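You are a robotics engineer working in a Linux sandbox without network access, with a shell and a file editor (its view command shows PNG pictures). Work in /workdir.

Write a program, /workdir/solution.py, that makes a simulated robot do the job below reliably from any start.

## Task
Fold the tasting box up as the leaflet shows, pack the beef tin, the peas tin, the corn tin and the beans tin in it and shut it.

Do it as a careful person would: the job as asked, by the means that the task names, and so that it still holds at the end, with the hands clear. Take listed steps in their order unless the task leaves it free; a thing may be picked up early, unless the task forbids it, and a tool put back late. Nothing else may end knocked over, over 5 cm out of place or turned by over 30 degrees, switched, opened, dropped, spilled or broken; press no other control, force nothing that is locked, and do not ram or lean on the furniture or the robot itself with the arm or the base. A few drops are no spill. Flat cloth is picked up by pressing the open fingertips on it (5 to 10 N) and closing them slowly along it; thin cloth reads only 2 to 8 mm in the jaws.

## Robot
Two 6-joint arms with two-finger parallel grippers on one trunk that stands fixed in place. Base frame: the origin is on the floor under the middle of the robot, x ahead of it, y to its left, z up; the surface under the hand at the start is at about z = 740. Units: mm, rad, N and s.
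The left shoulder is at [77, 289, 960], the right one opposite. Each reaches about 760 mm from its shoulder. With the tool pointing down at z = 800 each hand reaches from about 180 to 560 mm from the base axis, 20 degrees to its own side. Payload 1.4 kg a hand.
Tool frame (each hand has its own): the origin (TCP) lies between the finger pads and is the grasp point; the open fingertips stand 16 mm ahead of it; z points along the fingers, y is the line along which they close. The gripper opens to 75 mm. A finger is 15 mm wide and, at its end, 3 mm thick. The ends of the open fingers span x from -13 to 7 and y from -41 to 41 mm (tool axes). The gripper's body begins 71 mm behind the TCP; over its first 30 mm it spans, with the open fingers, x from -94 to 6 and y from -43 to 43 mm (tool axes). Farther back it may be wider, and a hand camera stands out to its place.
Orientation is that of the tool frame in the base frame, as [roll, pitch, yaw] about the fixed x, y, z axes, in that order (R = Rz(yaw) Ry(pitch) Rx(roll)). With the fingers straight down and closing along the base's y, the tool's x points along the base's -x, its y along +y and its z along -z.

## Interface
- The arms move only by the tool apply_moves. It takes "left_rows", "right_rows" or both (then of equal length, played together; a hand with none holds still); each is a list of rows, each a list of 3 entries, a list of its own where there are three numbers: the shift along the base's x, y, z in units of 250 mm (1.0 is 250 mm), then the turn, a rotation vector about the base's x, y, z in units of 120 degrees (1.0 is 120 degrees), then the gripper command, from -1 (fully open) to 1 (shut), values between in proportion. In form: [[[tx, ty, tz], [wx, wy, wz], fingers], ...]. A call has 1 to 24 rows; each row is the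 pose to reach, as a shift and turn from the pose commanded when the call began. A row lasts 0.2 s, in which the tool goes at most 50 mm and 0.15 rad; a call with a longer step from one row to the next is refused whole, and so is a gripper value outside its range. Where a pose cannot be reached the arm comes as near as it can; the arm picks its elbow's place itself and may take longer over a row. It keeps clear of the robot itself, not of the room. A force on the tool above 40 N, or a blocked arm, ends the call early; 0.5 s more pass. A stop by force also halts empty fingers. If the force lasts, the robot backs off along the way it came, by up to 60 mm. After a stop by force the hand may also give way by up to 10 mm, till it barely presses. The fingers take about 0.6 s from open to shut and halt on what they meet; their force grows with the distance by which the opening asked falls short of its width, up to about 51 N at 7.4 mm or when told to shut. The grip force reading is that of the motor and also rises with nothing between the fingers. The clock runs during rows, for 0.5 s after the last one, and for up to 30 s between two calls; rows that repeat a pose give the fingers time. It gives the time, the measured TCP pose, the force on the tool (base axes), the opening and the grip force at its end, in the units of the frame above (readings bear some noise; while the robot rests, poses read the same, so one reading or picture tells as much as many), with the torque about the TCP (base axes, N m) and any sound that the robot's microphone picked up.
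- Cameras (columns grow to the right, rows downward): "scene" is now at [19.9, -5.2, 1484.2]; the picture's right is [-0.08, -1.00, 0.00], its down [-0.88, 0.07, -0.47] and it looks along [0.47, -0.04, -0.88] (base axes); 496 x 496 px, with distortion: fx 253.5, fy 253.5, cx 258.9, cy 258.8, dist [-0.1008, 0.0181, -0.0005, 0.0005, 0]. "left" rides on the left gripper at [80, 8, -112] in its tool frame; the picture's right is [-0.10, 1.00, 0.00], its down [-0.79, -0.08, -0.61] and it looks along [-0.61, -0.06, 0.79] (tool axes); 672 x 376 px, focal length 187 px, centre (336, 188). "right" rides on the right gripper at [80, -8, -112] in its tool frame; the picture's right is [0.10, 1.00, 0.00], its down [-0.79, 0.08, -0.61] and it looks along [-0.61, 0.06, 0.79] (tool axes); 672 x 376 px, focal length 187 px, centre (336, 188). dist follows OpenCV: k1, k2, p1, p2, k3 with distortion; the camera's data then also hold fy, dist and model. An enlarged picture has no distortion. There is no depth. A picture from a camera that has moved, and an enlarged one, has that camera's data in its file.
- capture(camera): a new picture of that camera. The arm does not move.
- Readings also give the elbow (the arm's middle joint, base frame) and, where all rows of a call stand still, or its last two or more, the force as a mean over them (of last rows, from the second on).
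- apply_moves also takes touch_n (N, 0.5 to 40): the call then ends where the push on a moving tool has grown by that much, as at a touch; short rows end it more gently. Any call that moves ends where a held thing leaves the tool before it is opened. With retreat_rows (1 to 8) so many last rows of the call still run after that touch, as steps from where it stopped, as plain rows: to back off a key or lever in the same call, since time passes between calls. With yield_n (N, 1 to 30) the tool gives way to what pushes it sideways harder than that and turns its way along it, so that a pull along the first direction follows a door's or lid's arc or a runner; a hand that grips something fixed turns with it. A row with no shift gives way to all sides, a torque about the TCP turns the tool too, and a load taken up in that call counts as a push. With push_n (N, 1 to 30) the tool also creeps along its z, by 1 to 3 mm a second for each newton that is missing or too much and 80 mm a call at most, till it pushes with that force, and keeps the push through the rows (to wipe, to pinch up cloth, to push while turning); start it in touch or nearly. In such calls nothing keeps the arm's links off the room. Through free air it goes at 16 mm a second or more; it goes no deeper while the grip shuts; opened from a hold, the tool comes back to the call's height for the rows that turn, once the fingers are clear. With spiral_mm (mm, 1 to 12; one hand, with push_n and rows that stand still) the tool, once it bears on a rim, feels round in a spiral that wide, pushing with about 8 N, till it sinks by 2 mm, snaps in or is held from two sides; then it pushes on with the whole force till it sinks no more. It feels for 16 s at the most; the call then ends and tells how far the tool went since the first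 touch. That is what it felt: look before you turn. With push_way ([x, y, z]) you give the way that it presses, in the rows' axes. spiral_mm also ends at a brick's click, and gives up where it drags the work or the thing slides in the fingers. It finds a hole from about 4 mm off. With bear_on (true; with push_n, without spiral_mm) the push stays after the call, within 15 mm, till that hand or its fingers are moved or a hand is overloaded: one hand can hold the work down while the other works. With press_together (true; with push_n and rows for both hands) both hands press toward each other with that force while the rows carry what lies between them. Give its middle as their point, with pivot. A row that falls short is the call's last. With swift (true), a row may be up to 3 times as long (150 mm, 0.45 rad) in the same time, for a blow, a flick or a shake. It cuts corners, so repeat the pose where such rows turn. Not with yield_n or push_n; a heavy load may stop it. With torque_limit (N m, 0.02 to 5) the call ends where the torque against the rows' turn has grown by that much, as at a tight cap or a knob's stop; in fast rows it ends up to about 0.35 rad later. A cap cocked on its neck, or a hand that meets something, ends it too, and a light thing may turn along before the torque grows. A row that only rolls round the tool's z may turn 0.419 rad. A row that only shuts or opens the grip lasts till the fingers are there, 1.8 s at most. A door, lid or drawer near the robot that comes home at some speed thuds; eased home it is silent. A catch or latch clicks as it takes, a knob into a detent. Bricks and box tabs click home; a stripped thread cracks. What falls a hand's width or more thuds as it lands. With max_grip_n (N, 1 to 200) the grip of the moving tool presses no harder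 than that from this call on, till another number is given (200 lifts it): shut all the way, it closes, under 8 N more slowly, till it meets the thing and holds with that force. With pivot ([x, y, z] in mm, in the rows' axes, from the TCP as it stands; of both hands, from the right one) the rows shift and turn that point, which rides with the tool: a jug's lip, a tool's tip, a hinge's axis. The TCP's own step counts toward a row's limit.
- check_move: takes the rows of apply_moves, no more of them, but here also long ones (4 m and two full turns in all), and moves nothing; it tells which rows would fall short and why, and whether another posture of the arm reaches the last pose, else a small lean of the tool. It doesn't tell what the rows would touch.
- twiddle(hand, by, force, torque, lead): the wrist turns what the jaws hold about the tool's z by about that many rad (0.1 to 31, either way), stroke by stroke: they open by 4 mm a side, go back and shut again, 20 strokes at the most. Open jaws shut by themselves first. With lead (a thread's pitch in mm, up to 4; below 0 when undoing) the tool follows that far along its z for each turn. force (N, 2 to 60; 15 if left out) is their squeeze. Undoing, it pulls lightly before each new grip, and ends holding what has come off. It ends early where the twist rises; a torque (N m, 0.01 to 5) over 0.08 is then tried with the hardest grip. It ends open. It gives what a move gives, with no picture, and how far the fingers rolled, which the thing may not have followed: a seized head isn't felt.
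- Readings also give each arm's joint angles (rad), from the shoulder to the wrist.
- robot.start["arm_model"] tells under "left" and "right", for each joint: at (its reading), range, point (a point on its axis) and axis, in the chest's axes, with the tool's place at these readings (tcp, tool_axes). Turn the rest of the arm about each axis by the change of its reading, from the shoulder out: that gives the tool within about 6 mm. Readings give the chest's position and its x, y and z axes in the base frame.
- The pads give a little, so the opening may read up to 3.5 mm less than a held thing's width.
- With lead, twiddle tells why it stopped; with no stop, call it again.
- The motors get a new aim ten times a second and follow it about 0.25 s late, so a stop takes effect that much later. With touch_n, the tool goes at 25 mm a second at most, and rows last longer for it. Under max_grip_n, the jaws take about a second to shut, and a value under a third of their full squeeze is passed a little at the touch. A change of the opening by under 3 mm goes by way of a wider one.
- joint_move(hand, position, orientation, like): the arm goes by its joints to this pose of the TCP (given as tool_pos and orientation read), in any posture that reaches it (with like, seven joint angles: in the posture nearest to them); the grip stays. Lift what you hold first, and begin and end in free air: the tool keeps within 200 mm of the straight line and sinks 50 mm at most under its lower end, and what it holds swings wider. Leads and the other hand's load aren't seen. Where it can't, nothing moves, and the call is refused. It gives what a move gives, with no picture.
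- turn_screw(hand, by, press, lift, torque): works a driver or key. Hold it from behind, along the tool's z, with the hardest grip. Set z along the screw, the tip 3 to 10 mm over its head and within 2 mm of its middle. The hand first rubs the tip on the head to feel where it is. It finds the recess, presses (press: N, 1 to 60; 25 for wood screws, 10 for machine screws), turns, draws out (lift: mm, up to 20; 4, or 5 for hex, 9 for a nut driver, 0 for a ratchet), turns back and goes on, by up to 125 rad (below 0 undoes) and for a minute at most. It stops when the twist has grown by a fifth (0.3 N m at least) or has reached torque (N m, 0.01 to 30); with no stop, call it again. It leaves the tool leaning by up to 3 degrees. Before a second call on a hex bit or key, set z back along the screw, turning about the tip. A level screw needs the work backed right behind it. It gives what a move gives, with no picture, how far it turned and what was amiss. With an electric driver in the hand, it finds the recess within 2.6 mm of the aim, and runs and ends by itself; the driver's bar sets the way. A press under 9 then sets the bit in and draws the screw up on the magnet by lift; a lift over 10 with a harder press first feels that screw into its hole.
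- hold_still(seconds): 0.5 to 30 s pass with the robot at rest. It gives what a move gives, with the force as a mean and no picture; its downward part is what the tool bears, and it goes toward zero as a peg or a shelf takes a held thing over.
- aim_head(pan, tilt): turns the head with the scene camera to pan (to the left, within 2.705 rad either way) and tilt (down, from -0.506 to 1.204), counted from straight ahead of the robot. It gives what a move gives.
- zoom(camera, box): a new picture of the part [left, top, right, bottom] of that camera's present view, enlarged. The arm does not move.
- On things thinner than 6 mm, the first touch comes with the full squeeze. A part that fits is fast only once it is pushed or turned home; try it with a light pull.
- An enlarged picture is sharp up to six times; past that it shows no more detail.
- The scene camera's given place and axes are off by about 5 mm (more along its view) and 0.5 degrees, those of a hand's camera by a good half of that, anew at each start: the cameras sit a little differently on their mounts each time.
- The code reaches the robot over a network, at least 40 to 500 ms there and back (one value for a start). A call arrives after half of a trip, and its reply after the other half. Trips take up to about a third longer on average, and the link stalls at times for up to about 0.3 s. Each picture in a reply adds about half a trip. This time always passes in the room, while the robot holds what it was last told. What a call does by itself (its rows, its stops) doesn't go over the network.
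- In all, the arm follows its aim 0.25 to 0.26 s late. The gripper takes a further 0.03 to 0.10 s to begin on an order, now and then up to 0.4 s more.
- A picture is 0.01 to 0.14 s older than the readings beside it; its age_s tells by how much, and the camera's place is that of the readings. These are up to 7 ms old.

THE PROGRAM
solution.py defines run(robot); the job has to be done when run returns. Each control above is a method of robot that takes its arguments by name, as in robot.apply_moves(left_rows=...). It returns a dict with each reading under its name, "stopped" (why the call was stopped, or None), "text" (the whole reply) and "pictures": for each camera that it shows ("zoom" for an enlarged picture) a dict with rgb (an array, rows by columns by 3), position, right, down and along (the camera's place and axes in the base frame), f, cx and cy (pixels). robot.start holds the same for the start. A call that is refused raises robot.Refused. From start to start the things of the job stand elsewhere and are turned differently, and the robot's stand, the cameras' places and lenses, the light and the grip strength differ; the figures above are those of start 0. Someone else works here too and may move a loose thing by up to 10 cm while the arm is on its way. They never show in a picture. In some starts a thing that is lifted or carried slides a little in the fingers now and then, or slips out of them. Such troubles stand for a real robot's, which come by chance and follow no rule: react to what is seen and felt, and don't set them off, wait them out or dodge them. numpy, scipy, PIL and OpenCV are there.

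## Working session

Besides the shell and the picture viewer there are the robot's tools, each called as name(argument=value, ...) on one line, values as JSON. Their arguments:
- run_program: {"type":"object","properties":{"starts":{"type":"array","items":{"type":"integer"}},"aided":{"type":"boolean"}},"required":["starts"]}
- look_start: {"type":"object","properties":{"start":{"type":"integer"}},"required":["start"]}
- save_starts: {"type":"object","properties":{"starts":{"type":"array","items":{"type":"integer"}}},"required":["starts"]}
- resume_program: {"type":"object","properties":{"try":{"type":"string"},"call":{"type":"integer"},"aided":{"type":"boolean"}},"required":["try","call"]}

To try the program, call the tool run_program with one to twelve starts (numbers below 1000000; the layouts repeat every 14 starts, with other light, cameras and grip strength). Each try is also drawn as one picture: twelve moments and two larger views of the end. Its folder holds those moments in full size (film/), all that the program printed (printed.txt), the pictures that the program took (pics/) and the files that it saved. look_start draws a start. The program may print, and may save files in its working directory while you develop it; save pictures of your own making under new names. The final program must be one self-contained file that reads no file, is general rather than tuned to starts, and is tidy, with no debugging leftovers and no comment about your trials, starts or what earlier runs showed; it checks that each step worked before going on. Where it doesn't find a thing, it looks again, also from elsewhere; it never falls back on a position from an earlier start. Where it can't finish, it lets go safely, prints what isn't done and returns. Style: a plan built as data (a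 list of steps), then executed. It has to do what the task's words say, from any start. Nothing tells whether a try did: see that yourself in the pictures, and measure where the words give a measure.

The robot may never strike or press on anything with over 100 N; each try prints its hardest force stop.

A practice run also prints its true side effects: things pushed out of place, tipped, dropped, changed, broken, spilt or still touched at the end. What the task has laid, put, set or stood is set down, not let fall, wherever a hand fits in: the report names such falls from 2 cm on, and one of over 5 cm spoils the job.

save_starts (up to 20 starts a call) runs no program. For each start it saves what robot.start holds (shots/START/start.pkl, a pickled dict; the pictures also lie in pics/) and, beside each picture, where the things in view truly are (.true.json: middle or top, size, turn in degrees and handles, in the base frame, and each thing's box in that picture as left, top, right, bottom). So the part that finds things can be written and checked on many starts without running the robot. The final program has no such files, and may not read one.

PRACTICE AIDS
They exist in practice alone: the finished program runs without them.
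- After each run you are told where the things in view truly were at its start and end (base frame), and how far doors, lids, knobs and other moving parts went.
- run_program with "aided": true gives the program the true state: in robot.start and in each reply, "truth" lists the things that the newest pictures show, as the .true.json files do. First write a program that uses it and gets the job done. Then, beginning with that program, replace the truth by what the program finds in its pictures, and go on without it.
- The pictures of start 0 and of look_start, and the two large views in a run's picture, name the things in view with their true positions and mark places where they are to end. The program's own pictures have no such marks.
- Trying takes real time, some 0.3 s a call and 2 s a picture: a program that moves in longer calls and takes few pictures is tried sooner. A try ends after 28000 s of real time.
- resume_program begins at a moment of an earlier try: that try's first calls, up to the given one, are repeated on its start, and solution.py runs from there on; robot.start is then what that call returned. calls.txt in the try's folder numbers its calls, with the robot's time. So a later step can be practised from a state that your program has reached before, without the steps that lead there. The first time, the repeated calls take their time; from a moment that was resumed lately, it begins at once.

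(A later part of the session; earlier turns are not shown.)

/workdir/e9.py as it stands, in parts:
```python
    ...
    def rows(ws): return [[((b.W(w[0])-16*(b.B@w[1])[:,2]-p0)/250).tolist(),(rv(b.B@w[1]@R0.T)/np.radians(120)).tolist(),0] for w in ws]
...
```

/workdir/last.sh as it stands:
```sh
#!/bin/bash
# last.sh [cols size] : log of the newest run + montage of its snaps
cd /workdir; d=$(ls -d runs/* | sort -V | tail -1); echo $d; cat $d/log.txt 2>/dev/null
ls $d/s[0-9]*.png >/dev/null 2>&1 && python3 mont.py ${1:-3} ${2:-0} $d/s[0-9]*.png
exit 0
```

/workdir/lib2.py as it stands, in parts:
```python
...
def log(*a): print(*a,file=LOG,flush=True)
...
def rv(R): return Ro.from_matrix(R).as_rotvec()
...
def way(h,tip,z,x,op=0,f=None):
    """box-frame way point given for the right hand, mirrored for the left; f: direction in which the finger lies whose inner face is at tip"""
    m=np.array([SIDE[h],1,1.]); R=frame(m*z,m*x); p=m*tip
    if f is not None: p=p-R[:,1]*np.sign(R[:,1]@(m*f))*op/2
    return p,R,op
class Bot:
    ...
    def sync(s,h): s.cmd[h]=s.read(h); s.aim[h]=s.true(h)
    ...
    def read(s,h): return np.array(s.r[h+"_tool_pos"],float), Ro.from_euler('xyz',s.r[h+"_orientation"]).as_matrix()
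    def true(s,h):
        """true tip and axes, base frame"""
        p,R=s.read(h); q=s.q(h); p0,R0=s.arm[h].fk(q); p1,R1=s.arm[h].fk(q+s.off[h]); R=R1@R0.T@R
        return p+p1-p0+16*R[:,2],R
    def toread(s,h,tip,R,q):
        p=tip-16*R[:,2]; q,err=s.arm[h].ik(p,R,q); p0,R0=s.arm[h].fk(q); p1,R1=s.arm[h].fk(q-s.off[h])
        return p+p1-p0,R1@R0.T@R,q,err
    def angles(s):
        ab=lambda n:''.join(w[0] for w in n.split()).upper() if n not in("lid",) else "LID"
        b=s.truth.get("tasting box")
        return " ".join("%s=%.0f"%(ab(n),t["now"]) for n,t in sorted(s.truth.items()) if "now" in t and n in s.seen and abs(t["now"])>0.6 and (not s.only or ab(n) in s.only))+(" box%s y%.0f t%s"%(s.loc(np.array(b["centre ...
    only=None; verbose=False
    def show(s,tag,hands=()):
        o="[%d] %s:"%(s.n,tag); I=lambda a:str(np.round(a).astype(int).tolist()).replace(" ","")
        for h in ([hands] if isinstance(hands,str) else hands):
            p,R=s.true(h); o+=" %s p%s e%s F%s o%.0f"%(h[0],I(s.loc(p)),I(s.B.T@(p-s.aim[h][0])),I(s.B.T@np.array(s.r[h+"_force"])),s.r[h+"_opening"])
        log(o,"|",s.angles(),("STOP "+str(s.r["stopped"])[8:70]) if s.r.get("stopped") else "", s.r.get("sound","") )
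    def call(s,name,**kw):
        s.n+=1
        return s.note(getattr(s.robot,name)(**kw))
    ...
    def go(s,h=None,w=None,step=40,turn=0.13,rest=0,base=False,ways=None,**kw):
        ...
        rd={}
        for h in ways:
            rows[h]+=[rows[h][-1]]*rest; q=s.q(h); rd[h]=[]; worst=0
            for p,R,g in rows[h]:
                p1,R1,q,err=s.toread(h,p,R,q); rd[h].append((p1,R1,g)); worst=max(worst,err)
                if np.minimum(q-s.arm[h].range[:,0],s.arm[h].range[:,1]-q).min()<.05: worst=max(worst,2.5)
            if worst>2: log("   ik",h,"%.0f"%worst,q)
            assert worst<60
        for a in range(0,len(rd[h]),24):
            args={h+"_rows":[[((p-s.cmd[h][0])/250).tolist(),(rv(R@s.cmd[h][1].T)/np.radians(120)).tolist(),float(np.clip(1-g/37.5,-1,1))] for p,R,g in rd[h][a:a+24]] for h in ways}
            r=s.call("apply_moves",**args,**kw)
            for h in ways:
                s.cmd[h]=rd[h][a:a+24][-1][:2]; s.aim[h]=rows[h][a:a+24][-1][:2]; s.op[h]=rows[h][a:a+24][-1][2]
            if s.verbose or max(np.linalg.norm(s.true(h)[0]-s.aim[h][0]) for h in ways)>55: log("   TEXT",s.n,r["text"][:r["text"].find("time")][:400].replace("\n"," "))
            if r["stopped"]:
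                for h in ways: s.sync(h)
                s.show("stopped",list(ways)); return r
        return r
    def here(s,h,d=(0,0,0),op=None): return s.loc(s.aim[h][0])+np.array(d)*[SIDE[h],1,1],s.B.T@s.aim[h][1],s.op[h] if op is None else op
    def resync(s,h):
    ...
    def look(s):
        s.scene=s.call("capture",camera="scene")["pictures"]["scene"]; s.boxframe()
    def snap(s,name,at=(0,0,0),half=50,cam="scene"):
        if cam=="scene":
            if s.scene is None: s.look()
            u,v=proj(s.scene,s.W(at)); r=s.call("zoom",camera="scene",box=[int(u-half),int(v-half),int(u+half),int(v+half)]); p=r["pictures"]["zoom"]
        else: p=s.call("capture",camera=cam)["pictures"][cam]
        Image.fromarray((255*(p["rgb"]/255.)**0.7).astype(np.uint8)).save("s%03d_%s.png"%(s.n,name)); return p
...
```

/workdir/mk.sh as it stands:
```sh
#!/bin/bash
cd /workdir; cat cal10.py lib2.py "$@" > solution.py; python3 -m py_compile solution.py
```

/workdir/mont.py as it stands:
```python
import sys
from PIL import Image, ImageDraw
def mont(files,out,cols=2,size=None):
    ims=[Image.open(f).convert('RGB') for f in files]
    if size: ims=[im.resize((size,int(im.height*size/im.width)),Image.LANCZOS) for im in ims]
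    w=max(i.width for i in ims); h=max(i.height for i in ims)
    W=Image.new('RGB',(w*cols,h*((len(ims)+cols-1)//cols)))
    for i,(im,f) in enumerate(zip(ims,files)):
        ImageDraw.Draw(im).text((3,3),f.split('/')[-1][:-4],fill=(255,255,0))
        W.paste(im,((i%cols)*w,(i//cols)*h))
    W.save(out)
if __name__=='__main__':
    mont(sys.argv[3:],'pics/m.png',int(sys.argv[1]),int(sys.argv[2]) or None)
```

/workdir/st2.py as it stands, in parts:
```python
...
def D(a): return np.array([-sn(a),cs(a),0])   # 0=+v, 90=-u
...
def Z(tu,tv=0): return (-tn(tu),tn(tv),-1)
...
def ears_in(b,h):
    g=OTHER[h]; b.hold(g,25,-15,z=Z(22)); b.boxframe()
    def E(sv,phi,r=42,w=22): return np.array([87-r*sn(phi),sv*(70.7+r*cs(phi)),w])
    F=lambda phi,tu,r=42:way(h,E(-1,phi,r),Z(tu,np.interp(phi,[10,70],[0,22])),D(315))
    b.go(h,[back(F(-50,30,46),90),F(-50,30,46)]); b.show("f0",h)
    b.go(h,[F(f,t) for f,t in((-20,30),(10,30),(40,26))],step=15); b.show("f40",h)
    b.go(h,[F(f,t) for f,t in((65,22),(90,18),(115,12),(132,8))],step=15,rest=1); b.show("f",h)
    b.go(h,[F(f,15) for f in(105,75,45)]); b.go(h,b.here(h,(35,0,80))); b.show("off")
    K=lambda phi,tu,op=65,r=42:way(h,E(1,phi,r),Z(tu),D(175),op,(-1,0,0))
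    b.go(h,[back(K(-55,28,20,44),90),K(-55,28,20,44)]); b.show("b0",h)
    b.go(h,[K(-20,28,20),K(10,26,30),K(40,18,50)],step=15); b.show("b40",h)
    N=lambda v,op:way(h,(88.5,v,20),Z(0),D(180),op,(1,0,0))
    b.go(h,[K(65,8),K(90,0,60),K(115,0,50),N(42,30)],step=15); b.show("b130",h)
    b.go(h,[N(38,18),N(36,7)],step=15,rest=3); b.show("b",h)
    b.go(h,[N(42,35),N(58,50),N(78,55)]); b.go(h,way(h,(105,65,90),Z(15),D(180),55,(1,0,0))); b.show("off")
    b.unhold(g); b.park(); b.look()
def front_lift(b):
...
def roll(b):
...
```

View /workdir/pics/leaf.png

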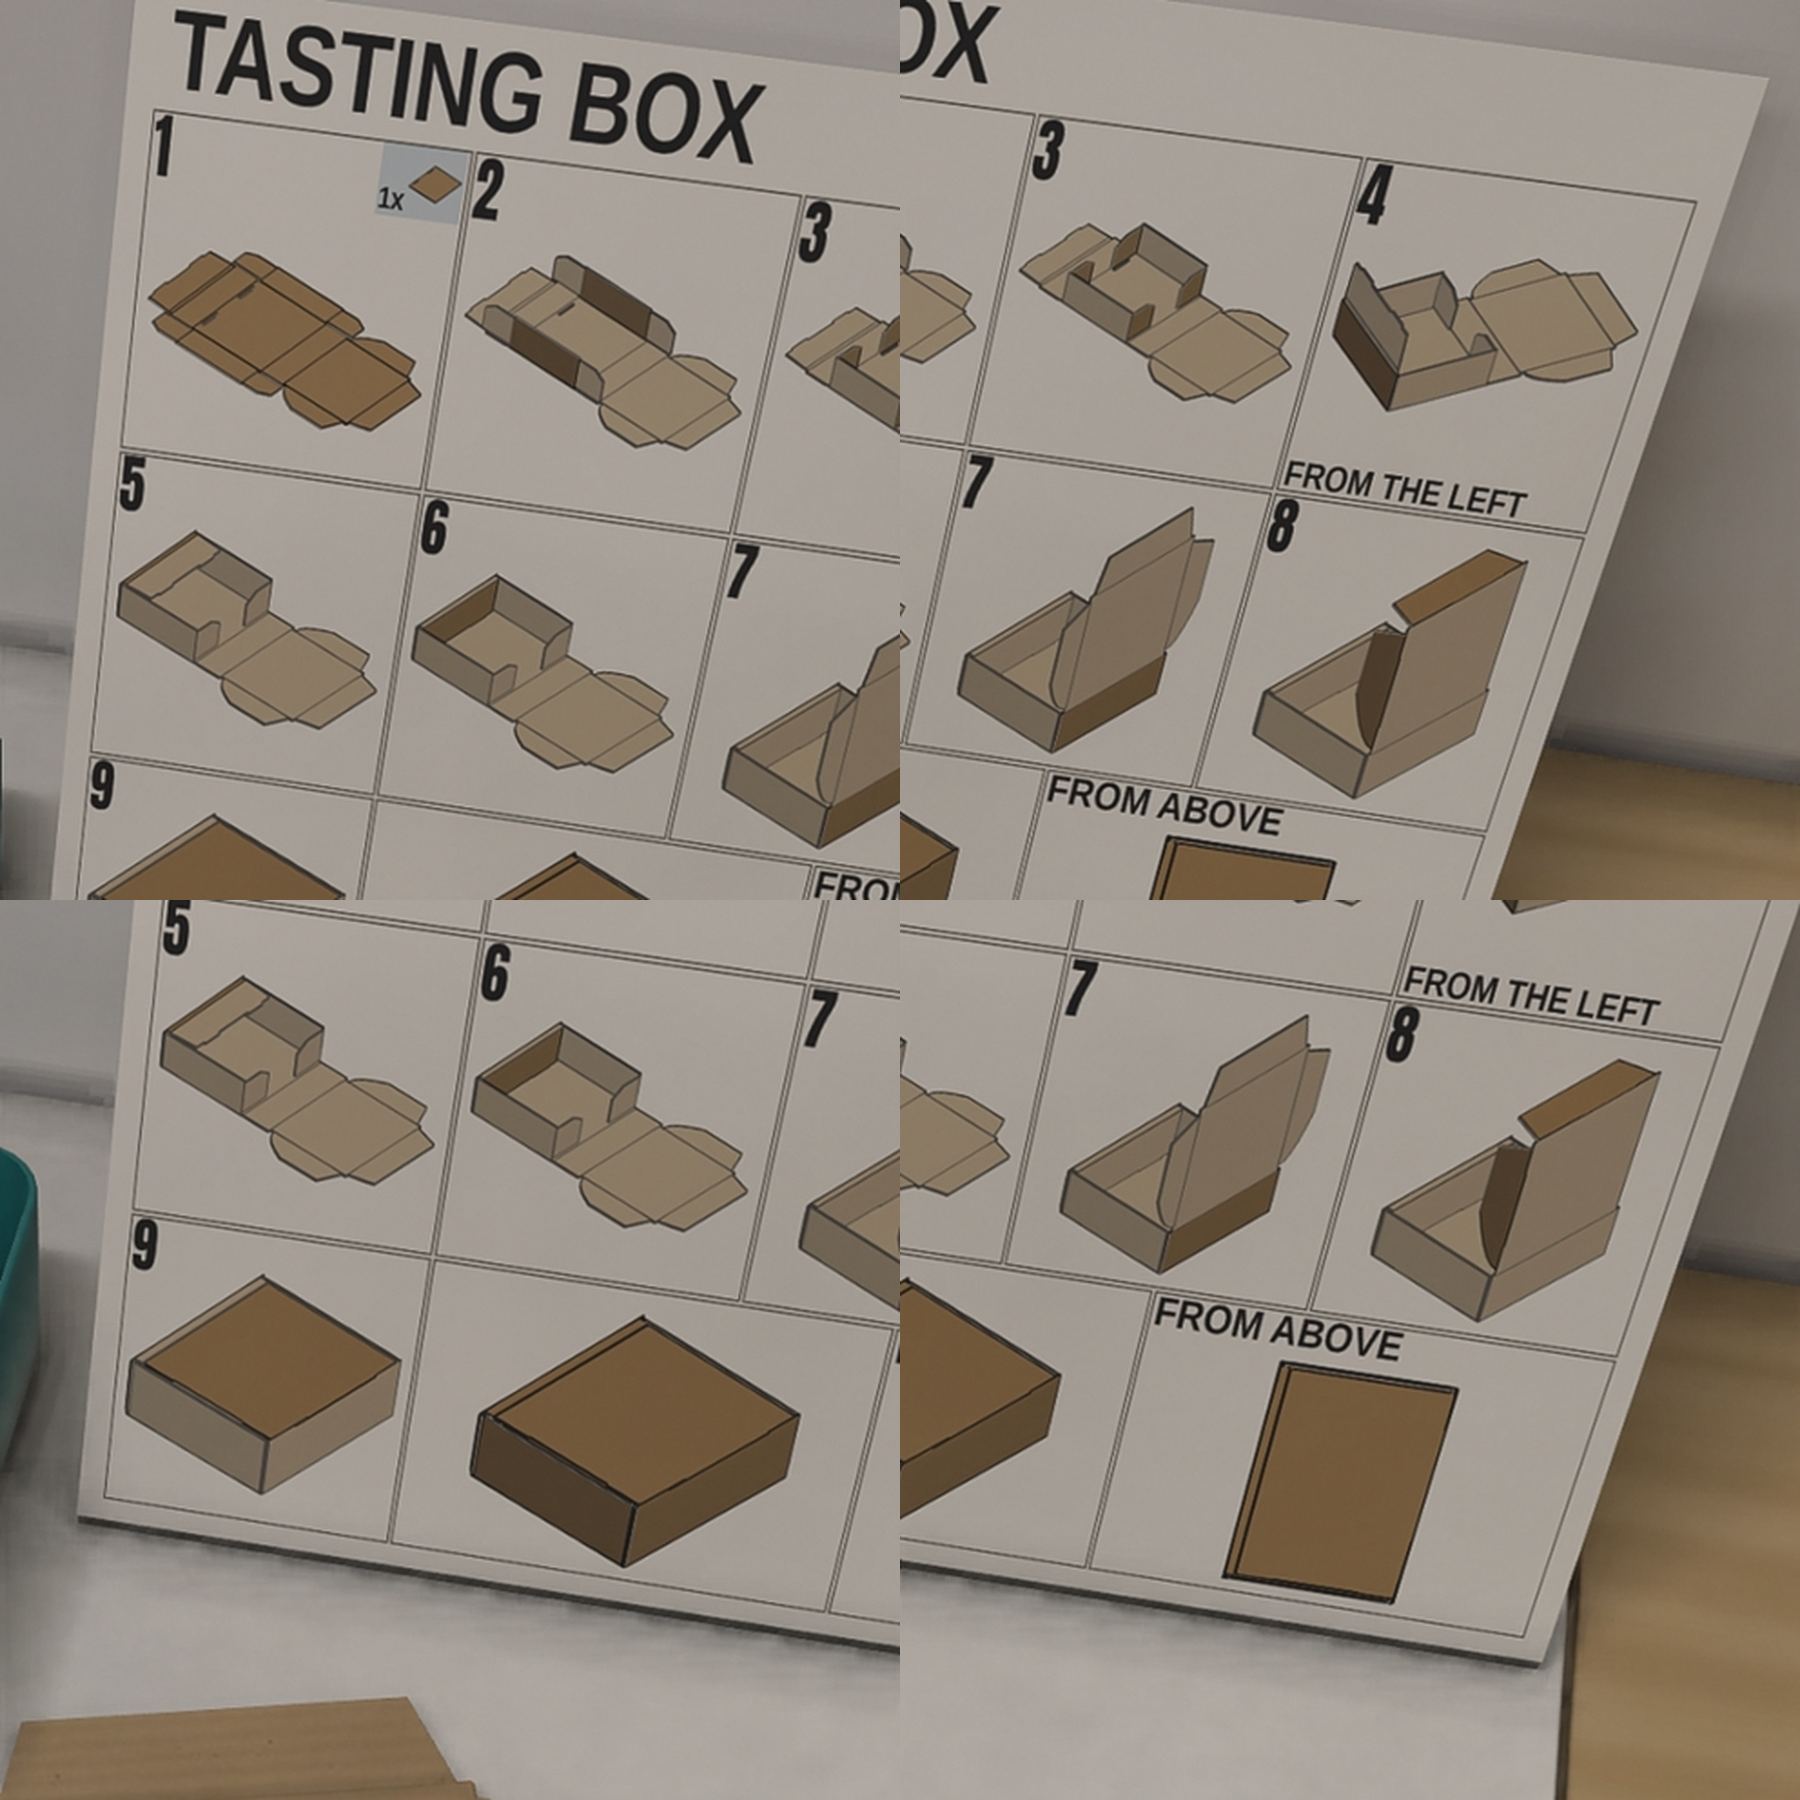

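```bash
cd /workdir && cat model.py chk.py && sed -n 1,200p runs/030_start10/log.txt | cut -c1-170 | grep -v TEXT | head -90
```

```text
def mirror(half): return half+[(-u,v) for u,v in half[::-1]]
PANELS={ # name: parent, point on crease, direction away from the crease, outline
 "floor":(None,(0,0),(0,1),mirror([(86.5,-74),(86.5,74)])),
 "front wall":("floor",(0,-74),(0,-1),mirror([(87,-121),(87,-74)])),
 "wall top":("front wall",(0,-121),(0,-1),mirror([(83,-127.6),(83,-121)])),
 "inner wall":("wall top",(0,-127.6),(0,-1),mirror([(30,-171.5),(32,-174.5),(62,-174.5),(64,-171.5),(80,-171.5),(83,-127.6)])),
 "back wall":("floor",(0,74),(0,1),mirror([(86,74),(86,121)])),
 "lid":("back wall",(0,121),(0,1),mirror([(82,121),(82,257)])),
 "tuck flap":("lid",(0,257),(0,1),mirror([(76,257),(65,296)])),
}
for h_,s_ in (("right",1),("left",-1)):
    for n_,par_,pt_,d_,o_ in (("side","floor",(86.5,0),(1,0),[(86.5,-71),(133.5,-71),(133.5,71),(86.5,71)]),
        ("front ear",h_+" side",(110,-70.7),(0,-1),[(89,-129.5),(121,-129.5),(131.5,-110),(131.5,-70.7),(89,-70.7)]),
        ("back ear",h_+" side",(110,70.7),(0,1),[(89,70.7),(131.5,70.7),(131.5,104.5),(121,124),(89,124)]),
        ("lid wing","lid",(82,190),(1,0),[(82,126),(89,126),(97,130),(105,139),(113,152),(120,167),(120,236),(82,250)])):
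        PANELS[h_+" "+n_]=(par_,(s_*pt_[0],pt_[1]),(s_*d_[0],d_[1]),[(s_*u,v) for u,v in o_][::s_])
def folded(ang):
    """name -> (R,t): flat (u,v,w) -> box frame"""
    T={"floor":(np.eye(3),np.zeros(3))}
    for n,(par,pt,d,_) in PANELS.items():
        if par is None: continue
        R=spin(np.array([d[1],-d[0],0.]),np.radians(ang.get(n,0))); c=np.array([*pt,1.5]); R0,t0=T[par]
        T[n]=(R0@R,R0@(c-R@c)+t0)
    return T
import sys
exec(open('cal10.py').read()); exec(open('lib2.py').read().replace('open("log.txt","w")','sys.stdout')); exec(open('model.py').read())
from PIL import ImageDraw
ARM={h:Arm(CAL['model'][h]) for h in HANDS}
def hand(op):
    P={}
    zs=np.r_[np.arange(16,-30,-2.),np.arange(-30,-72,-4.)]
    for sg in(1,-1):
        L=[]
        for z in zs:
            x0=np.interp(-z,[-16,-8,65],[-6,-13,-94]); t=np.interp(-z,[-16,13,26,71],[3,6,12,19])
            for x in np.linspace(x0,7,max(3,int((7-x0)/4))): L+=[(x,sg*op/2,z),(x,sg*(op/2+t),z)]
        P['f%+d'%sg]=np.array(L)
    g=lambda a,b,n:np.linspace(a,b,n)
    P['body']=np.array([(x,y,z) for x in g(-94,6,14) for y in g(-45,45,13) for z in(-71,-86,-101)]+[(-44+32*np.cos(a),32*np.sin(a),z) for a in g(0,6,12) for z in g(-101,-200,8)])
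    P['cam']=np.array([(x,y,z) for x in g(65,102,4) for y in g(-22,22,4) for z in g(-105,-148,4)]+[(x,0,-145) for x in g(-10,65,8)])
    return P
def dist(X,name,T):
    R,t=T[name]; L=(X-t)@R; poly=np.array(PANELS[name][3],np.float32); a=poly; b=np.roll(poly,-1,0); d=b-a
    s=np.clip(((L[:,None,:2]-a)*d).sum(2)/(d*d).sum(1),0,1); e=np.linalg.norm(L[:,None,:2]-a-s[...,None]*d,axis=2).min(1)
    y=L[:,None,1]; x=L[:,None,0]; ins=(((a[:,1]>y)!=(b[:,1]>y))&(x<a[:,0]+(y-a[:,1])*d[:,0]/np.where(d[:,1]==0,1e-9,d[:,1]))).sum(1)%2==1
    return np.hypot(np.where(ins,0,e),np.maximum(np.abs(L[:,2]-1.5)-1.5,0))
AB=lambda n:''.join(w[0] for w in n.split()).upper() if n not in("lid","floor") else n.upper()
FULL={AB(n):n for n in PANELS}
def A(**k): return {FULL[a]:v for a,v in k.items()}
def ikq(h,w,O=(410,0),yaw=0):
    B=rot([0,0,1],yaw-90); R=B@w[1]; p=np.array([*O,740.])+B@w[0]-16*R[:,2]
    best=None
    for q6 in(0,1.5,-1.5):
        q,e=ARM[h].ik(p,R,[.6,.7,1.6,.6,1.57,q6],n=60)
        if best is None or e<best[1]-.1: best=q,e
        if e<.1: break
    q,e=best; m=np.degrees(np.minimum(q-ARM[h].range[:,0],ARM[h].range[:,1]-q)); return q,e,m
def check(h,w,ang,tag='',lim=7,**k):
    T=folded(ang); o=''
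    for part,P in hand(w[2]).items():
        X=w[0]+(P-[0,0,16])@w[1].T
        if X[:,2].min()<(lim+10 if part[0]!='f' else 0): o+=' %s-table %.0f'%(part,X[:,2].min())
        for n in PANELS:
            d=dist(X,n,T)
            if d.min()<lim:
                up=16-P[d<d.min()+.3,2]; o+=' %s-%s %.0f@%.0f'%(part,AB(n),d.min(),up.min())+('-%.0f'%up.max() if up.max()>up.min()+2 else '')
    q,e,m=ikq(h,w,**k); print(tag,np.round(w[0]).astype(int),'IK%s j%d:%.0f'%(' FAIL%.0f'%e if e>.5 else '',m.argmin()+1,m.min()),o)
def draw(items,out='pics/m.png',S=1.6,size=480,c=(0,0,50)):
    """items: list of (ang,[ways],view) view: 'u','v','w' or vector"""
    ims=[]
    for ang,ws,view in items:
        V={'u':np.array([[0,1,0],[0,0,-1]]),'v':np.array([[1,0,0],[0,0,-1]]),'w':np.array([[1,0,0],[0,-1,0]]),'i':np.array([[.8,.6,0],[.3,-.4,-.87]])}[view]
        im=Image.new('RGB',(size,size),'white'); d=ImageDraw.Draw(im); f=lambda X:(np.array(X)-c)@V.T*S+size/2
        for w in ws:
            for part,P in hand(w[2]).items():
                for u,v in f(w[0]+(P-[0,0,16])@w[1].T): d.point((u,v),fill={'b':'gray','c':'green'}.get(part[0],'blue'))
                if part[0]=='f': d.polygon([tuple(x) for x in cv2.convexHull(f(w[0]+(P-[0,0,16])@w[1].T).astype(np.float32))[:,0]],outline='blue')
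        T=folded(ang)
        for n,(_,_,_,o) in PANELS.items():
            X=np.c_[o,np.full(len(o),1.5)]@T[n][0].T+T[n][1]; d.polygon([tuple(x) for x in f(X)],outline='brown')
        ims.append(np.array(im))
    Image.fromarray(np.hstack(ims)).save(out)
def D(a): return np.array([-np.sin(np.radians(a)),np.cos(np.radians(a)),0])
[2] start: |  box[0 0 1] y-86 t0  
[8] lift 8: r p[88,-3,9] e[54,-3,-14] F[15,5,-3] o75 | RS=3 box[1 0 1] y-86 t0  
[9] lift 15: r p[87,-3,15] e[53,-3,-15] F[16,2,-3] o75 | RS=11 box[0 0 1] y-86 t0  
[10] lift 21: r p[86,-3,22] e[52,-3,-14] F[14,2,-2] o75 | RS=20 box[0 0 1] y-86 t0  
[11] lift 27: r p[52,-4,38] e[18,-4,-5] F[-1,1,-2] o75 | RS=8 box[0 0 1] y-86 t0  
[13] off: | RS=8 box[1 0 1] y-86 t0  
[16] lift 8: r p[87,-4,11] e[53,-4,-13] F[17,4,0] o75 | RS=14 box[1 0 1] y-86 t0  
[17] lift 15: r p[85,-3,17] e[51,-3,-13] F[15,2,1] o75 | RS=23 box[1 0 1] y-86 t0  
[18] lift 21: r p[83,-3,23] e[49,-3,-13] F[13,1,0] o75 | RS=30 box[1 0 1] y-86 t0  
[19] lift 27: r p[79,-3,31] e[44,-3,-11] F[13,1,2] o75 | RS=42 box[1 0 1] y-86 t0  
[20] lift 33: r p[58,-4,42] e[24,-4,-6] F[4,1,0] o75 | RS=73 box[1 0 1] y-86 t0  
[22] off: | RS=35 box[1 0 1] y-86 t0  
[31] press 154: r p[55,-2,17] e[9,-2,8] F[7,0,14] o0 | RBE=-42 RFE=-42 RS=151 box[0 0 1] y-86 t0  
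[32] off: | RBE=-22 RFE=-22 RS=85 box[0 0 1] y-86 t0  
[42] lift 8: l p[-89,-4,9] e[-55,-4,-15] F[-18,2,-2] o75 | LS=6 box[0 0 1] y-86 t0  
[43] lift 15: l p[-89,-3,16] e[-54,-3,-15] F[-16,2,-3] o75 | LS=14 box[0 0 1] y-86 t0  
[44] lift 21: l p[-86,-3,23] e[-52,-3,-13] F[-14,1,-2] o75 | LS=24 box[0 0 1] y-86 t0  
[45] lift 27: l p[-83,-3,31] e[-49,-3,-11] F[-13,2,2] o75 | LS=35 box[1 0 1] y-86 t0  
[46] lift 33: l p[-37,1,49] e[-3,1,0] F[0,2,-1] o75 | LS=11 box[0 0 1] y-86 t0  
[48] off: | LS=11 box[0 0 1] y-86 t0  
[51] lift 8: l p[-88,-4,10] e[-53,-4,-14] F[-17,3,1] o75 | LS=18 box[ 0 -1  1] y-86 t0  
[52] lift 15: l p[-85,-4,17] e[-51,-4,-13] F[-14,0,1] o75 | LS=28 box[ 0 -1  1] y-86 t0  
[53] lift 21: l p[-81,-4,24] e[-47,-4,-12] F[-14,0,2] o75 | LS=38 box[ 0 -1  1] y-86 t0  
[54] lift 27: l p[-63,-4,36] e[-29,-4,-6] F[-7,1,4] o75 | LS=68 box[ 0 -1  1] y-86 t0  
[55] lift 33: l p[-55,-4,41] e[-20,-4,-7] F[-4,2,-4] o75 | LS=80 box[ 0 -1  1] y-86 t0  
[57] off: | LS=38 box[ 0 -1  1] y-86 t0  
[65] press 155: l p[-54,-3,16] e[-8,-3,5] F[-6,1,14] o0 | LBE=-46 LFE=-46 LS=152 box[0 0 1] y-86 t0  
[66] off: | LBE=-25 LFE=-25 LS=85 box[0 0 1] y-86 t0  
[70] sides done: | LBE=-25 LFE=-25 LS=85 RBE=-22 RFE=-22 RS=85 box[0 0 1] y-86 t0  
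   ik right 2 [ 0.6  0.3  2.5  0.1  1.1 -1.9]
[73] f0: r p[125,-108,19] e[3,-8,-3] F[1,-1,1] o0 | RBE=-22 RFE=-22 RS=85 box[0 0 1] y-86 t0  
[74] f40: r p[62,-111,18] e[2,-8,-4] F[2,-2,2] o0 | RBE=-22 RFE=36 RS=85 box[0 0 1] y-86 t0  
[75] f: r p[51,-44,23] e[-5,-1,1] F[2,-2,1] o0 | RBE=-22 RFE=133 RS=80 box[0 0 1] y-86 t0  
[77] off: | RBE=-22 RFE=67 RS=80 box[1 0 1] y-86 t0  
[78] b0: r p[134,90,19] e[2,-5,1] F[1,-2,1] o20 | RBE=-22 RFE=67 RS=80 box[1 0 1] y-86 t0  
[79] b40: r p[81,104,17] e[-3,3,3] F[2,-6,1] o50 | RBE=48 RFE=67 RS=91 box[1 0 1] y-86 t0  
[80] b130: r p[74,42,18] e[0,0,-2] F[-3,7,-1] o30 | RBE=142 RFE=67 RS=89 box[1 0 1] y-86 t0  
[81] b: r p[86,38,18] e[1,2,-2] F[-2,3,0] o8 | RBE=172 RFE=67 RS=90 box[2 0 1] y-86 t0  
   ik right 16 [0.5 1.4 0.5 1.3 1.6 0.5]
   ik right 2 [0.4 1.1 0.8 1.2 1.3 0.4]
[83] off: | RBE=91 RFE=67 RS=76 box[2 0 1] y-86 t0  
   ik left 12 [ 0.4  0.2  2.7  0.1  1.1 -1.9]
[91] f0: l p[-126,-108,22] e[-4,-8,0] F[0,1,1] o0 | LBE=-25 LFE=-25 LS=85 box[0 0 1] y-86 t0  
[92] f40: l p[-62,-112,20] e[-2,-9,-2] F[-2,-1,2] o0 | LBE=-25 LFE=36 LS=85 box[0 0 1] y-86 t0  
[93] f: l p[-51,-44,24] e[5,-1,2] F[-2,-2,1] o0 | LBE=-25 LFE=133 LS=79 box[-1  0  1] y-86 t0  
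[95] off: | LBE=-25 LFE=67 LS=79 box[-1  0  1] y-86 t0  
[96] b0: l p[-134,91,20] e[-2,-5,3] F[0,0,1] o20 | LBE=-25 LFE=67 LS=79 box[-1  0  1] y-86 t0  
[97] b40: l p[-81,102,14] e[2,1,-1] F[-1,1,-1] o50 | LBE=52 LFE=67 LS=92 box[-2  0  1] y-86 t0  
[98] b130: l p[-75,46,19] e[-1,4,-1] F[2,5,-1] o30 | LBE=138 LFE=67 LS=92 box[-2  0  1] y-86 t0  
[99] b: l p[-87,40,20] e[-2,4,0] F[2,5,0] o7 | LBE=172 LFE=67 LS=91 box[-2  0  1] y-86 t0  
[101] stopped: l p[-63,78,25] e[0,0,0] F[-4,-4,2] o56 | LBE=90 LFE=67 LS=92 box[-4  1  1] y-87 t0 STOP in row 2 (left hand): the held thing left the tool; the comman 
[101] off: | LBE=90 LFE=67 LS=92 box[-4  1  1] y-87 t0 STOP in row 2 (left hand): the held thing left the tool; the comman 
[102] stopped: r p[25,-32,3] e[0,0,0] F[1,-1,3] o0 | LBE=91 LFE=67 LS=89 box[-4  1  1] y-87 t0 STOP in row 2 (left hand): the held thing left the tool; the comman 
[104] stopped: l p[-184,-42,143] e[0,0,0] F[0,-3,0] o55 r p[233,-80,141] e[0,0,0] F[0,0,1] o0 | LBE=90 LFE=66 LS=67 box[-104  -85   16] y-86 t6 STOP in row 8 (left hand):
[105] ears done: | BW=4 FW=1 LBE=90 LFE=66 LS=67 LID=3 RBE=91 RFE=67 RS=68 box[ 0  0 16] y-86 t6 STOP in row 8 (left hand): the held thing left the tool; the comman 
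[109] stopped: r p[64,-115,107] e[0,0,0] F[-2,1,1] o75 | FW=1 WT=1 box[1 0 1] y-86 t0 STOP in row 2 (right hand): the arm was blocked (hand on the robot' 
[118] lift 50: r p[64,-93,158] e[49,-33,96] F[2,-2,-1] o75 | FW=1 WT=1 box[ 3 -1  1] y-86 t0  
   resync refused it found no way there; nothing moved
[121] off: r p[54,-167,130] e[39,-28,73] F[4,-1,0] o75 | FW=1 WT=1 box[ 3 -1  1] y-86 t0  
[123] th25: r p[47,-132,156] e[32,-24,111] F[4,-1,-2] o75 | FW=1 LFE=66 LS=70 RFE=67 RS=68 WT=1 box[0 0 1] y-86 t0  
[124] th50: r p[48,-111,181] e[33,-24,110] F[4,-1,-2] o75 | FW=1 LFE=66 LS=70 RFE=67 RS=68 WT=1 box[0 0 1] y-86 t0  
[125] th70: r p[49,-102,187] e[34,-37,103] F[5,-1,0] o75 | FW=1 LFE=66 LS=70 RFE=67 RS=68 WT=1 box[0 0 1] y-87 t0  
[126] off: r p[48,-162,223] e[33,-36,101] F[0,0,-2] o75 | FW=1 LFE=66 LS=70 RFE=67 RS=68 WT=1 box[0 0 1] y-87 t0  
[128] in: r p[54,-110,190] e[34,-35,105] F[3,-1,-1] o0 | FW=1 LFE=66 LS=70 RFE=67 RS=68 WT=1 box[1 0 1] y-87 t0  
[129] ph20: r p[57,-105,185] e[37,-37,104] F[0,-1,1] o24 | FW=1 LFE=66 LS=70 RFE=67 RS=68 WT=1 box[1 0 1] y-87 t0  
[130] ph40: r p[57,-98,177] e[37,-36,105] F[-1,-1,1] o36 | FW=1 LFE=66 LS=70 RFE=67 RS=68 WT=1 box[1 0 1] y-87 t0  
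[131] ph60: r p[58,-94,167] e[38,-36,105] F[0,1,2] o44 | FW=1 LFE=66 LS=70 RFE=67 RS=68 WT=1 box[1 0 1] y-87 t0  
[132] ph80: r p[57,-91,153] e[37,-36,105] F[0,-1,1] o49 | FW=1 LFE=66 LS=70 RFE=67 RS=68 WT=1 box[1 0 1] y-87 t0  
[133] ph100: r p[57,-91,141] e[37,-37,106] F[0,0,1] o49 | FW=1 LFE=66 LS=70 RFE=67 RS=68 WT=1 box[2 0 1] y-87 t0  
[136] ph115: r p[55,-89,134] e[35,-34,105] F[3,-2,0] o42 | FW=1 LFE=66 LS=70 RFE=67 RS=68 WT=1 box[2 0 1] y-87 t0  
[137] ph130: r p[56,-94,127] e[36,-37,106] F[1,-1,1] o36 | FW=1 LFE=66 LS=70 RFE=67 RS=68 WT=1 box[2 0 1] y-87 t0  
[138] ph145: r p[57,-99,119] e[37,-37,105] F[-1,0,1] o29 | FW=1 LFE=66 LS=70 RFE=67 RS=68 WT=1 box[2 0 1] y-87 t0  
[139] ph160: r p[57,-103,115] e[37,-37,104] F[-1,2,0] o20 | FW=1 LFE=66 LS=70 RFE=67 RS=68 WT=1 box[2 0 1] y-87 t0  
[140] ph175: r p[57,-109,113] e[37,-38,103] F[-2,3,0] o11 | FW=1 LFE=66 LS=70 RFE=67 RS=68 WT=1 box[2 0 1] y-87 t0  
```

```bash
cd /workdir && python3 - <<'E'
s=open('lib2.py').read()
s=s.replace('''s.show("stopped",list(ways)); return r''','''s.show("stopped",list(ways))
                if s.strict: s.snap("stop",half=90); raise SystemExit
                return r''').replace("only=None; verbose=False","only=None; verbose=False; strict=True")
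s=s.replace('''if s.verbose or max(np.linalg.norm(s.true(h)[0]-s.aim[h][0]) for h in ways)>55:''','''if s.verbose or max(np.linalg.norm(s.true(h)[0]-s.aim[h][0]) for h in ways)>75:''')
open('lib2.py','w').write(s)
s=open('st2.py').read()
s=s.replace("D(315))","D(305))")
s=s.replace('''b.go(h,[N(42,35),N(58,50),N(78,55)]); b.go(h,way(h,(105,65,90),Z(15),D(180),55,(1,0,0))); b.show("off")''',
'''b.go(h,b.here(h,op=50),rest=2); b.show("open",h); b.go(h,b.here(h,(0,0,70))); b.show("off")''')
open('st2.py','w').write(s)
E
cat > e12.py <<'E'
def run(robot):
    b=Bot(robot); b.n=70; b.look(); b.show("start")
    for h in ("right","left"): b.only=[h[0].upper()+k for k in("S","FE","BE")]; ears_in(b,h)
    b.only=None; b.show("ears done")
    front_lift(b); roll(b)
E
./mk.sh st2.py e12.py
```

```text
(no output)
```

resume_program(try="030_start10", call=70, aided=true)

```text
start 10: the program ran to its end; ended at 117 s after 13 calls; force stops 0; side effects: tasting box is still touched; tasting box right side is still touched; tasting box right back ear is still touched; picture: runs/031_start10/film.png
truly, at the start (base frame, mm): tasting box middle [403.0, 40.0, 741.0], turned -86.0 degrees; beef tin middle [214.0, 257.0, 750.0], turned 88.0 degrees; tasting box inside top [405.0, 40.0, 743.0], turned -86.0 degrees; peas tin middle [488.0, 292.0, 750.0], turned 14.0 degrees; corn tin middle [229.0, -272.0, 750.0], turned -59.0 degrees; beans tin middle [345.0, -193.0, 750.0], turned -159.0 degrees; tasting box right front ear middle [311.0, -77.0, 741.0], turned to -0.0 degrees (shut 90.0, open 0.0); tasting box right side middle [410.0, -70.0, 741.0], turned to 0.0 degrees (shut 90.0, open 0.0); tasting box left front ear middle [296.0, 143.0, 741.0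], turned to -0.0 degrees (shut 90.0, open 0.0); tasting box right back ear middle [507.0, -63.0, 741.0], turned to 0.0 degrees (shut 90.0, open 0.0); tasting box left side middle [396.0, 150.0, 741.0], turned to 0.0 degrees (shut 90.0, open 0.0); tasting box front wall middle [306.0, 33.0, 741.0], turned to -0.0 degrees (shut 90.0, open 0.0); tasting box wall top middle [279.0, 31.0, 741.0], turned to -0.0 degrees (shut 90.0, open 0.0); tasting box inner wall middle [252.0, 30.0, 741.0], turned to 0.0 degrees (shut 90.0, open 0.0); tasting box back wall middle [501.0, 46.0, 741.0], turned to -0.0 degrees (shut 90.0, open 0.0); tasting box left back ear middle [493.0, 156.0, 741.0], turned to 0.0 degrees (shut 90.0, open 0.0)
truly, at the end (base frame, mm): tasting box middle [402.0, 37.0, 741.0], turned -86.0 degrees; beef tin middle [214.0, 257.0, 750.0], turned 88.0 degrees; tasting box inside top [404.0, 37.0, 743.0], turned -86.0 degrees; peas tin middle [488.0, 292.0, 750.0], turned 14.0 degrees; corn tin middle [229.0, -272.0, 750.0], turned -59.0 degrees; beans tin middle [345.0, -193.0, 750.0], turned -159.0 degrees; tasting box right back ear middle [451.0, -43.0, 765.0], turned to 172.0 degrees (shut 90.0, open 0.0); tasting box right side middle [407.0, -49.0, 765.0], turned to 90.7 degrees (shut 90.0, open 0.0); tasting box left side middle [396.0, 126.0, 765.0], turned to 84.5 degrees (shut 90.0, open 0.0); tasting box front wall middle [304.0, 31.0, 742.0], turned to 0.0 degrees (shut 90.0, open 0.0); tasting box left front ear middle [299.0, 132.0, 764.0], turned to -25.4 degrees (shut 90.0, open 0.0); tasting box back wall middle [499.0, 43.0, 741.0], turned to 0.1 degrees (shut 90.0, open 0.0); tasting box wall top middle [277.0, 29.0, 742.0], turned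 to 0.0 degrees (shut 90.0, open 0.0); tasting box right front ear middle [324.0, -27.0, 765.0], turned to 66.7 degrees (shut 90.0, open 0.0); tasting box left back ear middle [490.0, 143.0, 764.0], turned to -25.4 degrees (shut 90.0, open 0.0); tasting box inner wall middle [251.0, 27.0, 742.0], turned to -0.0 degrees (shut 90.0, open 0.0)
truly, parts that move: tasting box right front ear turns from 90 (shut) to 0 (open) degrees: -0 at the start, -43 to 132.6 on the way, 66.7 at the end; tasting box right side turns from 90 (shut) to 0 (open) degrees: 0 at the start, 0 to 151.1 on the way, 90.7 at the end; tasting box left front ear turns from 90 (shut) to 0 (open) degrees: -0 at the start, -44.7 to -0 on the way, -25.4 at the end; tasting box right back ear turns from 90 (shut) to 0 (open) degrees: 0 at the start, -42.9 to 172 on the way, 172 at the end; tasting box left side turns from 90 (shut) to 0 (open) degrees: 0 at the start, 0 to 151.7 on the way, 84.5 at the end; tasting box front wall turns from 90 (shut) to 0 (open) degrees: -0 at the start, -0 to -0 on the way, 0 at the end; tasting box wall top turns from 90 (shut) to 0 (open) degrees: -0 at the start, -0 to -0 on the way, 0 at the end; tasting box inner wall turns from 90 (shut) to 0 (open) degrees: 0 at the start, 0 to 0 on the way, -0 at the end
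```

```bash
cd /workdir && ./last.sh 2 | cut -c1-170
```

```text
runs/031_start10
[71] start: | LBE=-25 LFE=-25 LS=84 RBE=-24 RFE=-24 RS=85 box[0 0 1] y-86 t0  
[74] f0: r p[127,-110,21] e[5,-10,-1] F[0,0,2] o0 | RBE=-24 RFE=-24 RS=85 box[1 0 1] y-86 t0  
[75] f40: r p[63,-111,18] e[3,-9,-4] F[1,-1,2] o0 | RBE=-24 RFE=36 RS=86 box[1 0 1] y-86 t0  
[76] f: r p[53,-46,23] e[-3,-3,1] F[2,-2,1] o0 | RBE=-24 RFE=133 RS=80 box[1 0 1] y-86 t0  
[78] off: | RBE=-24 RFE=67 RS=79 box[1 0 1] y-86 t0  
[79] b0: r p[139,90,20] e[7,-5,3] F[0,0,0] o20 | RBE=-24 RFE=67 RS=79 box[2 0 1] y-86 t0  
[80] b40: r p[83,101,15] e[-1,1,1] F[2,-3,0] o50 | RBE=49 RFE=67 RS=92 box[2 0 1] y-86 t0  
[81] b130: r p[76,39,18] e[3,-3,-2] F[-3,7,0] o30 | RBE=144 RFE=67 RS=88 box[2 0 1] y-86 t0  
[82] stopped: r p[86,38,18] e[0,0,0] F[-2,5,3] o8 | RBE=172 RFE=67 RS=91 box[3 0 1] y-86 t0 STOP in row 5 (right hand): the held thing left the tool; the comma 
```

```bash
cd /workdir && ls runs/031_start10 && tail -3 runs/031_start10/calls.txt | cut -c1-600; grep -h TEXT runs/030_start10/log.txt | cut -c1-420 | sort -k3 | uniq -f3 | head -5; grep -h "STOP" runs/0*/log.txt | sed 's/.*STOP//' | cut -c1-200 | sort | uniq -c | sort -rn | head
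```

```text
calls.txt
film
film.png
log.txt
pics
printed.txt
s083_stop.png
solution.py
81 115.5 s apply_moves
82 117.1 s apply_moves
83 117.2 s zoom
   TEXT 101 
     12  in row 5 (right hand): the force on the tool passed its limit  
      6  stopped in row 1 (right hand): the force on the tool changed by as much as was asked; the  
      5  in row 2 (left hand): the force on the tool passed its limit a 
      3  in row 9 (right hand): the force on the tool passed its limit  
      3  in row 2 (left hand): the held thing left the tool; the comman 
      2  in row 8 (left hand): the held thing left the tool; the comman 
      2  in row 3 (right hand): the force on the tool passed its limit  
      2  in row 22 (left hand): the force on the tool passed its limit  
      2  in row 2 (right hand): the force on the tool passed its limit  
      2  in row 12 (left hand): the force on the tool passed its limit  
```

```bash
cd /workdir && python3 - <<'E'
s=open('lib2.py').read()
old=s[s.index("        for a in range(0,len(rd[h]),24):"):s.index("    def here(s")]
new='''        a=0; total=len(rd[h])
        while a<total:
            args={h+"_rows":[[((p-s.cmd[h][0])/250).tolist(),(rv(R@s.cmd[h][1].T)/np.radians(120)).tolist(),float(np.clip(1-g/37.5,-1,1))] for p,R,g in rd[h][a:a+24]] for h in ways}
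            r=s.call("apply_moves",**args,**kw)
            for h in ways:
                s.cmd[h]=rd[h][a:a+24][-1][:2]; s.aim[h]=rows[h][a:a+24][-1][:2]; s.op[h]=rows[h][a:a+24][-1][2]
            if s.verbose or max(np.linalg.norm(s.true(h)[0]-s.aim[h][0]) for h in ways)>75: log("   TEXT",s.n,r["text"][:r["text"].find("time")][:400].replace("\\n"," "))
            if r["stopped"]:
                for h in ways: s.sync(h)
                if "held thing left" in r["stopped"]:
                    log("   left:",r["stopped"][:300]); k=a+int(r["stopped"].split("row ")[1].split()[0])-1
                    return s.go(ways={h:rows[h][k:] for h in ways},step=step*1.3,turn=turn,base=True,**kw)
                s.show("stopped",list(ways))
                if s.strict: s.snap("stop",half=90); raise SystemExit
                return r
            a+=24
        return r
'''
s=s.replace(old,new)
open('lib2.py','w').write(s)
E
./mk.sh st2.py e12.py
```

```text
(no output)
```

resume_program(try="030_start10", call=70, aided=true)

```text
start 10: the program ran to its end; ended at 203 s after 72 calls; force stops 0; side effects: tasting box is still touched; picture: runs/032_start10/film.png
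truly, at the start (base frame, mm): tasting box middle [403.0, 40.0, 741.0], turned -86.0 degrees; beef tin middle [214.0, 257.0, 750.0], turned 88.0 degrees; tasting box inside top [405.0, 40.0, 743.0], turned -86.0 degrees; peas tin middle [488.0, 292.0, 750.0], turned 14.0 degrees; corn tin middle [229.0, -272.0, 750.0], turned -59.0 degrees; beans tin middle [345.0, -193.0, 750.0], turned -159.0 degrees; tasting box right front ear middle [311.0, -77.0, 741.0], turned to -0.0 degrees (shut 90.0, open 0.0); tasting box right side middle [410.0, -70.0, 741.0], turned to 0.0 degrees (shut 90.0, open 0.0); tasting box left front ear middle [296.0, 143.0, 741.0], turned to -0.0 degrees (shut 90.0, open 0.0); tasting box right back ear middle [507.0, -63.0, 741.0], turned to 0.0 degrees (shut 90.0, open 0.0); tasting box left side middle [396.0, 150.0, 741.0], turned to 0.0 degrees (shut 90.0, open 0.0); tasting box front wall middle [306.0, 33.0, 741.0], turned to -0.0 degrees (shut 90.0, open 0.0); tasting box wall top middle [279.0, 31.0, 741.0], turned to -0.0 degrees (shut 90.0, open 0.0); tasting box inner wall middle [252.0, 30.0, 741.0], turned to 0.0 degrees (shut 90.0, open 0.0); tasting box back wall middle [501.0, 46.0, 741.0], turned to -0.0 degrees (shut 90.0, open 0.0); tasting box left back ear middle [493.0, 156.0, 741.0], turned to 0.0 degrees (shut 90.0, open 0.0)
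truly, at the end (base frame, mm): tasting box middle [415.0, 30.0, 741.0], turned -84.0 degrees; beef tin middle [214.0, 257.0, 750.0], turned 88.0 degrees; tasting box inside top [417.0, 30.0, 743.0], turned -84.0 degrees; peas tin middle [488.0, 292.0, 750.0], turned 14.0 degrees; corn tin middle [229.0, -272.0, 750.0], turned -59.0 degrees; beans tin middle [345.0, -193.0, 750.0], turned -159.0 degrees; tasting box front wall middle [319.0, 20.0, 748.0], turned to 15.5 degrees (shut 90.0, open 0.0); tasting box right front ear middle [337.0, -47.0, 771.0], turned to 59.4 degrees (shut 90.0, open 0.0); tasting box left side middle [406.0, 122.0, 764.0], turned to 75.4 degrees (shut 90.0, open 0.0); tasting box wall top middle [294.0, 18.0, 757.0], turned to 29.4 degrees (shut 90.0, open 0.0); tasting box left front ear middle [328.0, 88.0, 771.0], turned to 67.8 degrees (shut 90.0, open 0.0); tasting box inner wall middle [276.0, 16.0, 776.0], turned to 1.0 degrees (shut 90.0, open 0.0); tasting box left back ear middle [478.0, 103.0, 771.0], turned to 92.5 degrees (shut 90.0, open 0.0); tasting box right side middle [425.0, -63.0, 764.0], turned to 74.9 degrees (shut 90.0, open 0.0); tasting box back wall middle [513.0, 39.0, 741.0], turned to 0.1 degrees (shut 90.0, open 0.0); tasting box right back ear middle [491.0, -30.0, 771.0], turned to 93.1 degrees (shut 90.0, open 0.0)
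truly, parts that move: tasting box right front ear turns from 90 (shut) to 0 (open) degrees: -0 at the start, -23.9 to 132.7 on the way, 59.4 at the end; tasting box right side turns from 90 (shut) to 0 (open) degrees: 0 at the start, 0 to 91.4 on the way, 74.9 at the end; tasting box left front ear turns from 90 (shut) to 0 (open) degrees: -0 at the start, -25.4 to 134.8 on the way, 67.8 at the end; tasting box right back ear turns from 90 (shut) to 0 (open) degrees: 0 at the start, -23.9 to 172 on the way, 93.1 at the end; tasting box left side turns from 90 (shut) to 0 (open) degrees: 0 at the start, 0 to 92.1 on the way, 75.4 at the end; tasting box front wall turns from 90 (shut) to 0 (open) degrees: -0 at the start, -0 to 40.6 on the way, 15.5 at the end; tasting box wall top turns from 90 (shut) to 0 (open) degrees: -0 at the start, -0.1 to 63.3 on the way, 29.4 at the end; tasting box inner wall turns from 90 (shut) to 0 (open) degrees: 0 at the start, -0.5 to 14.6 on the way, 1 at the end
```

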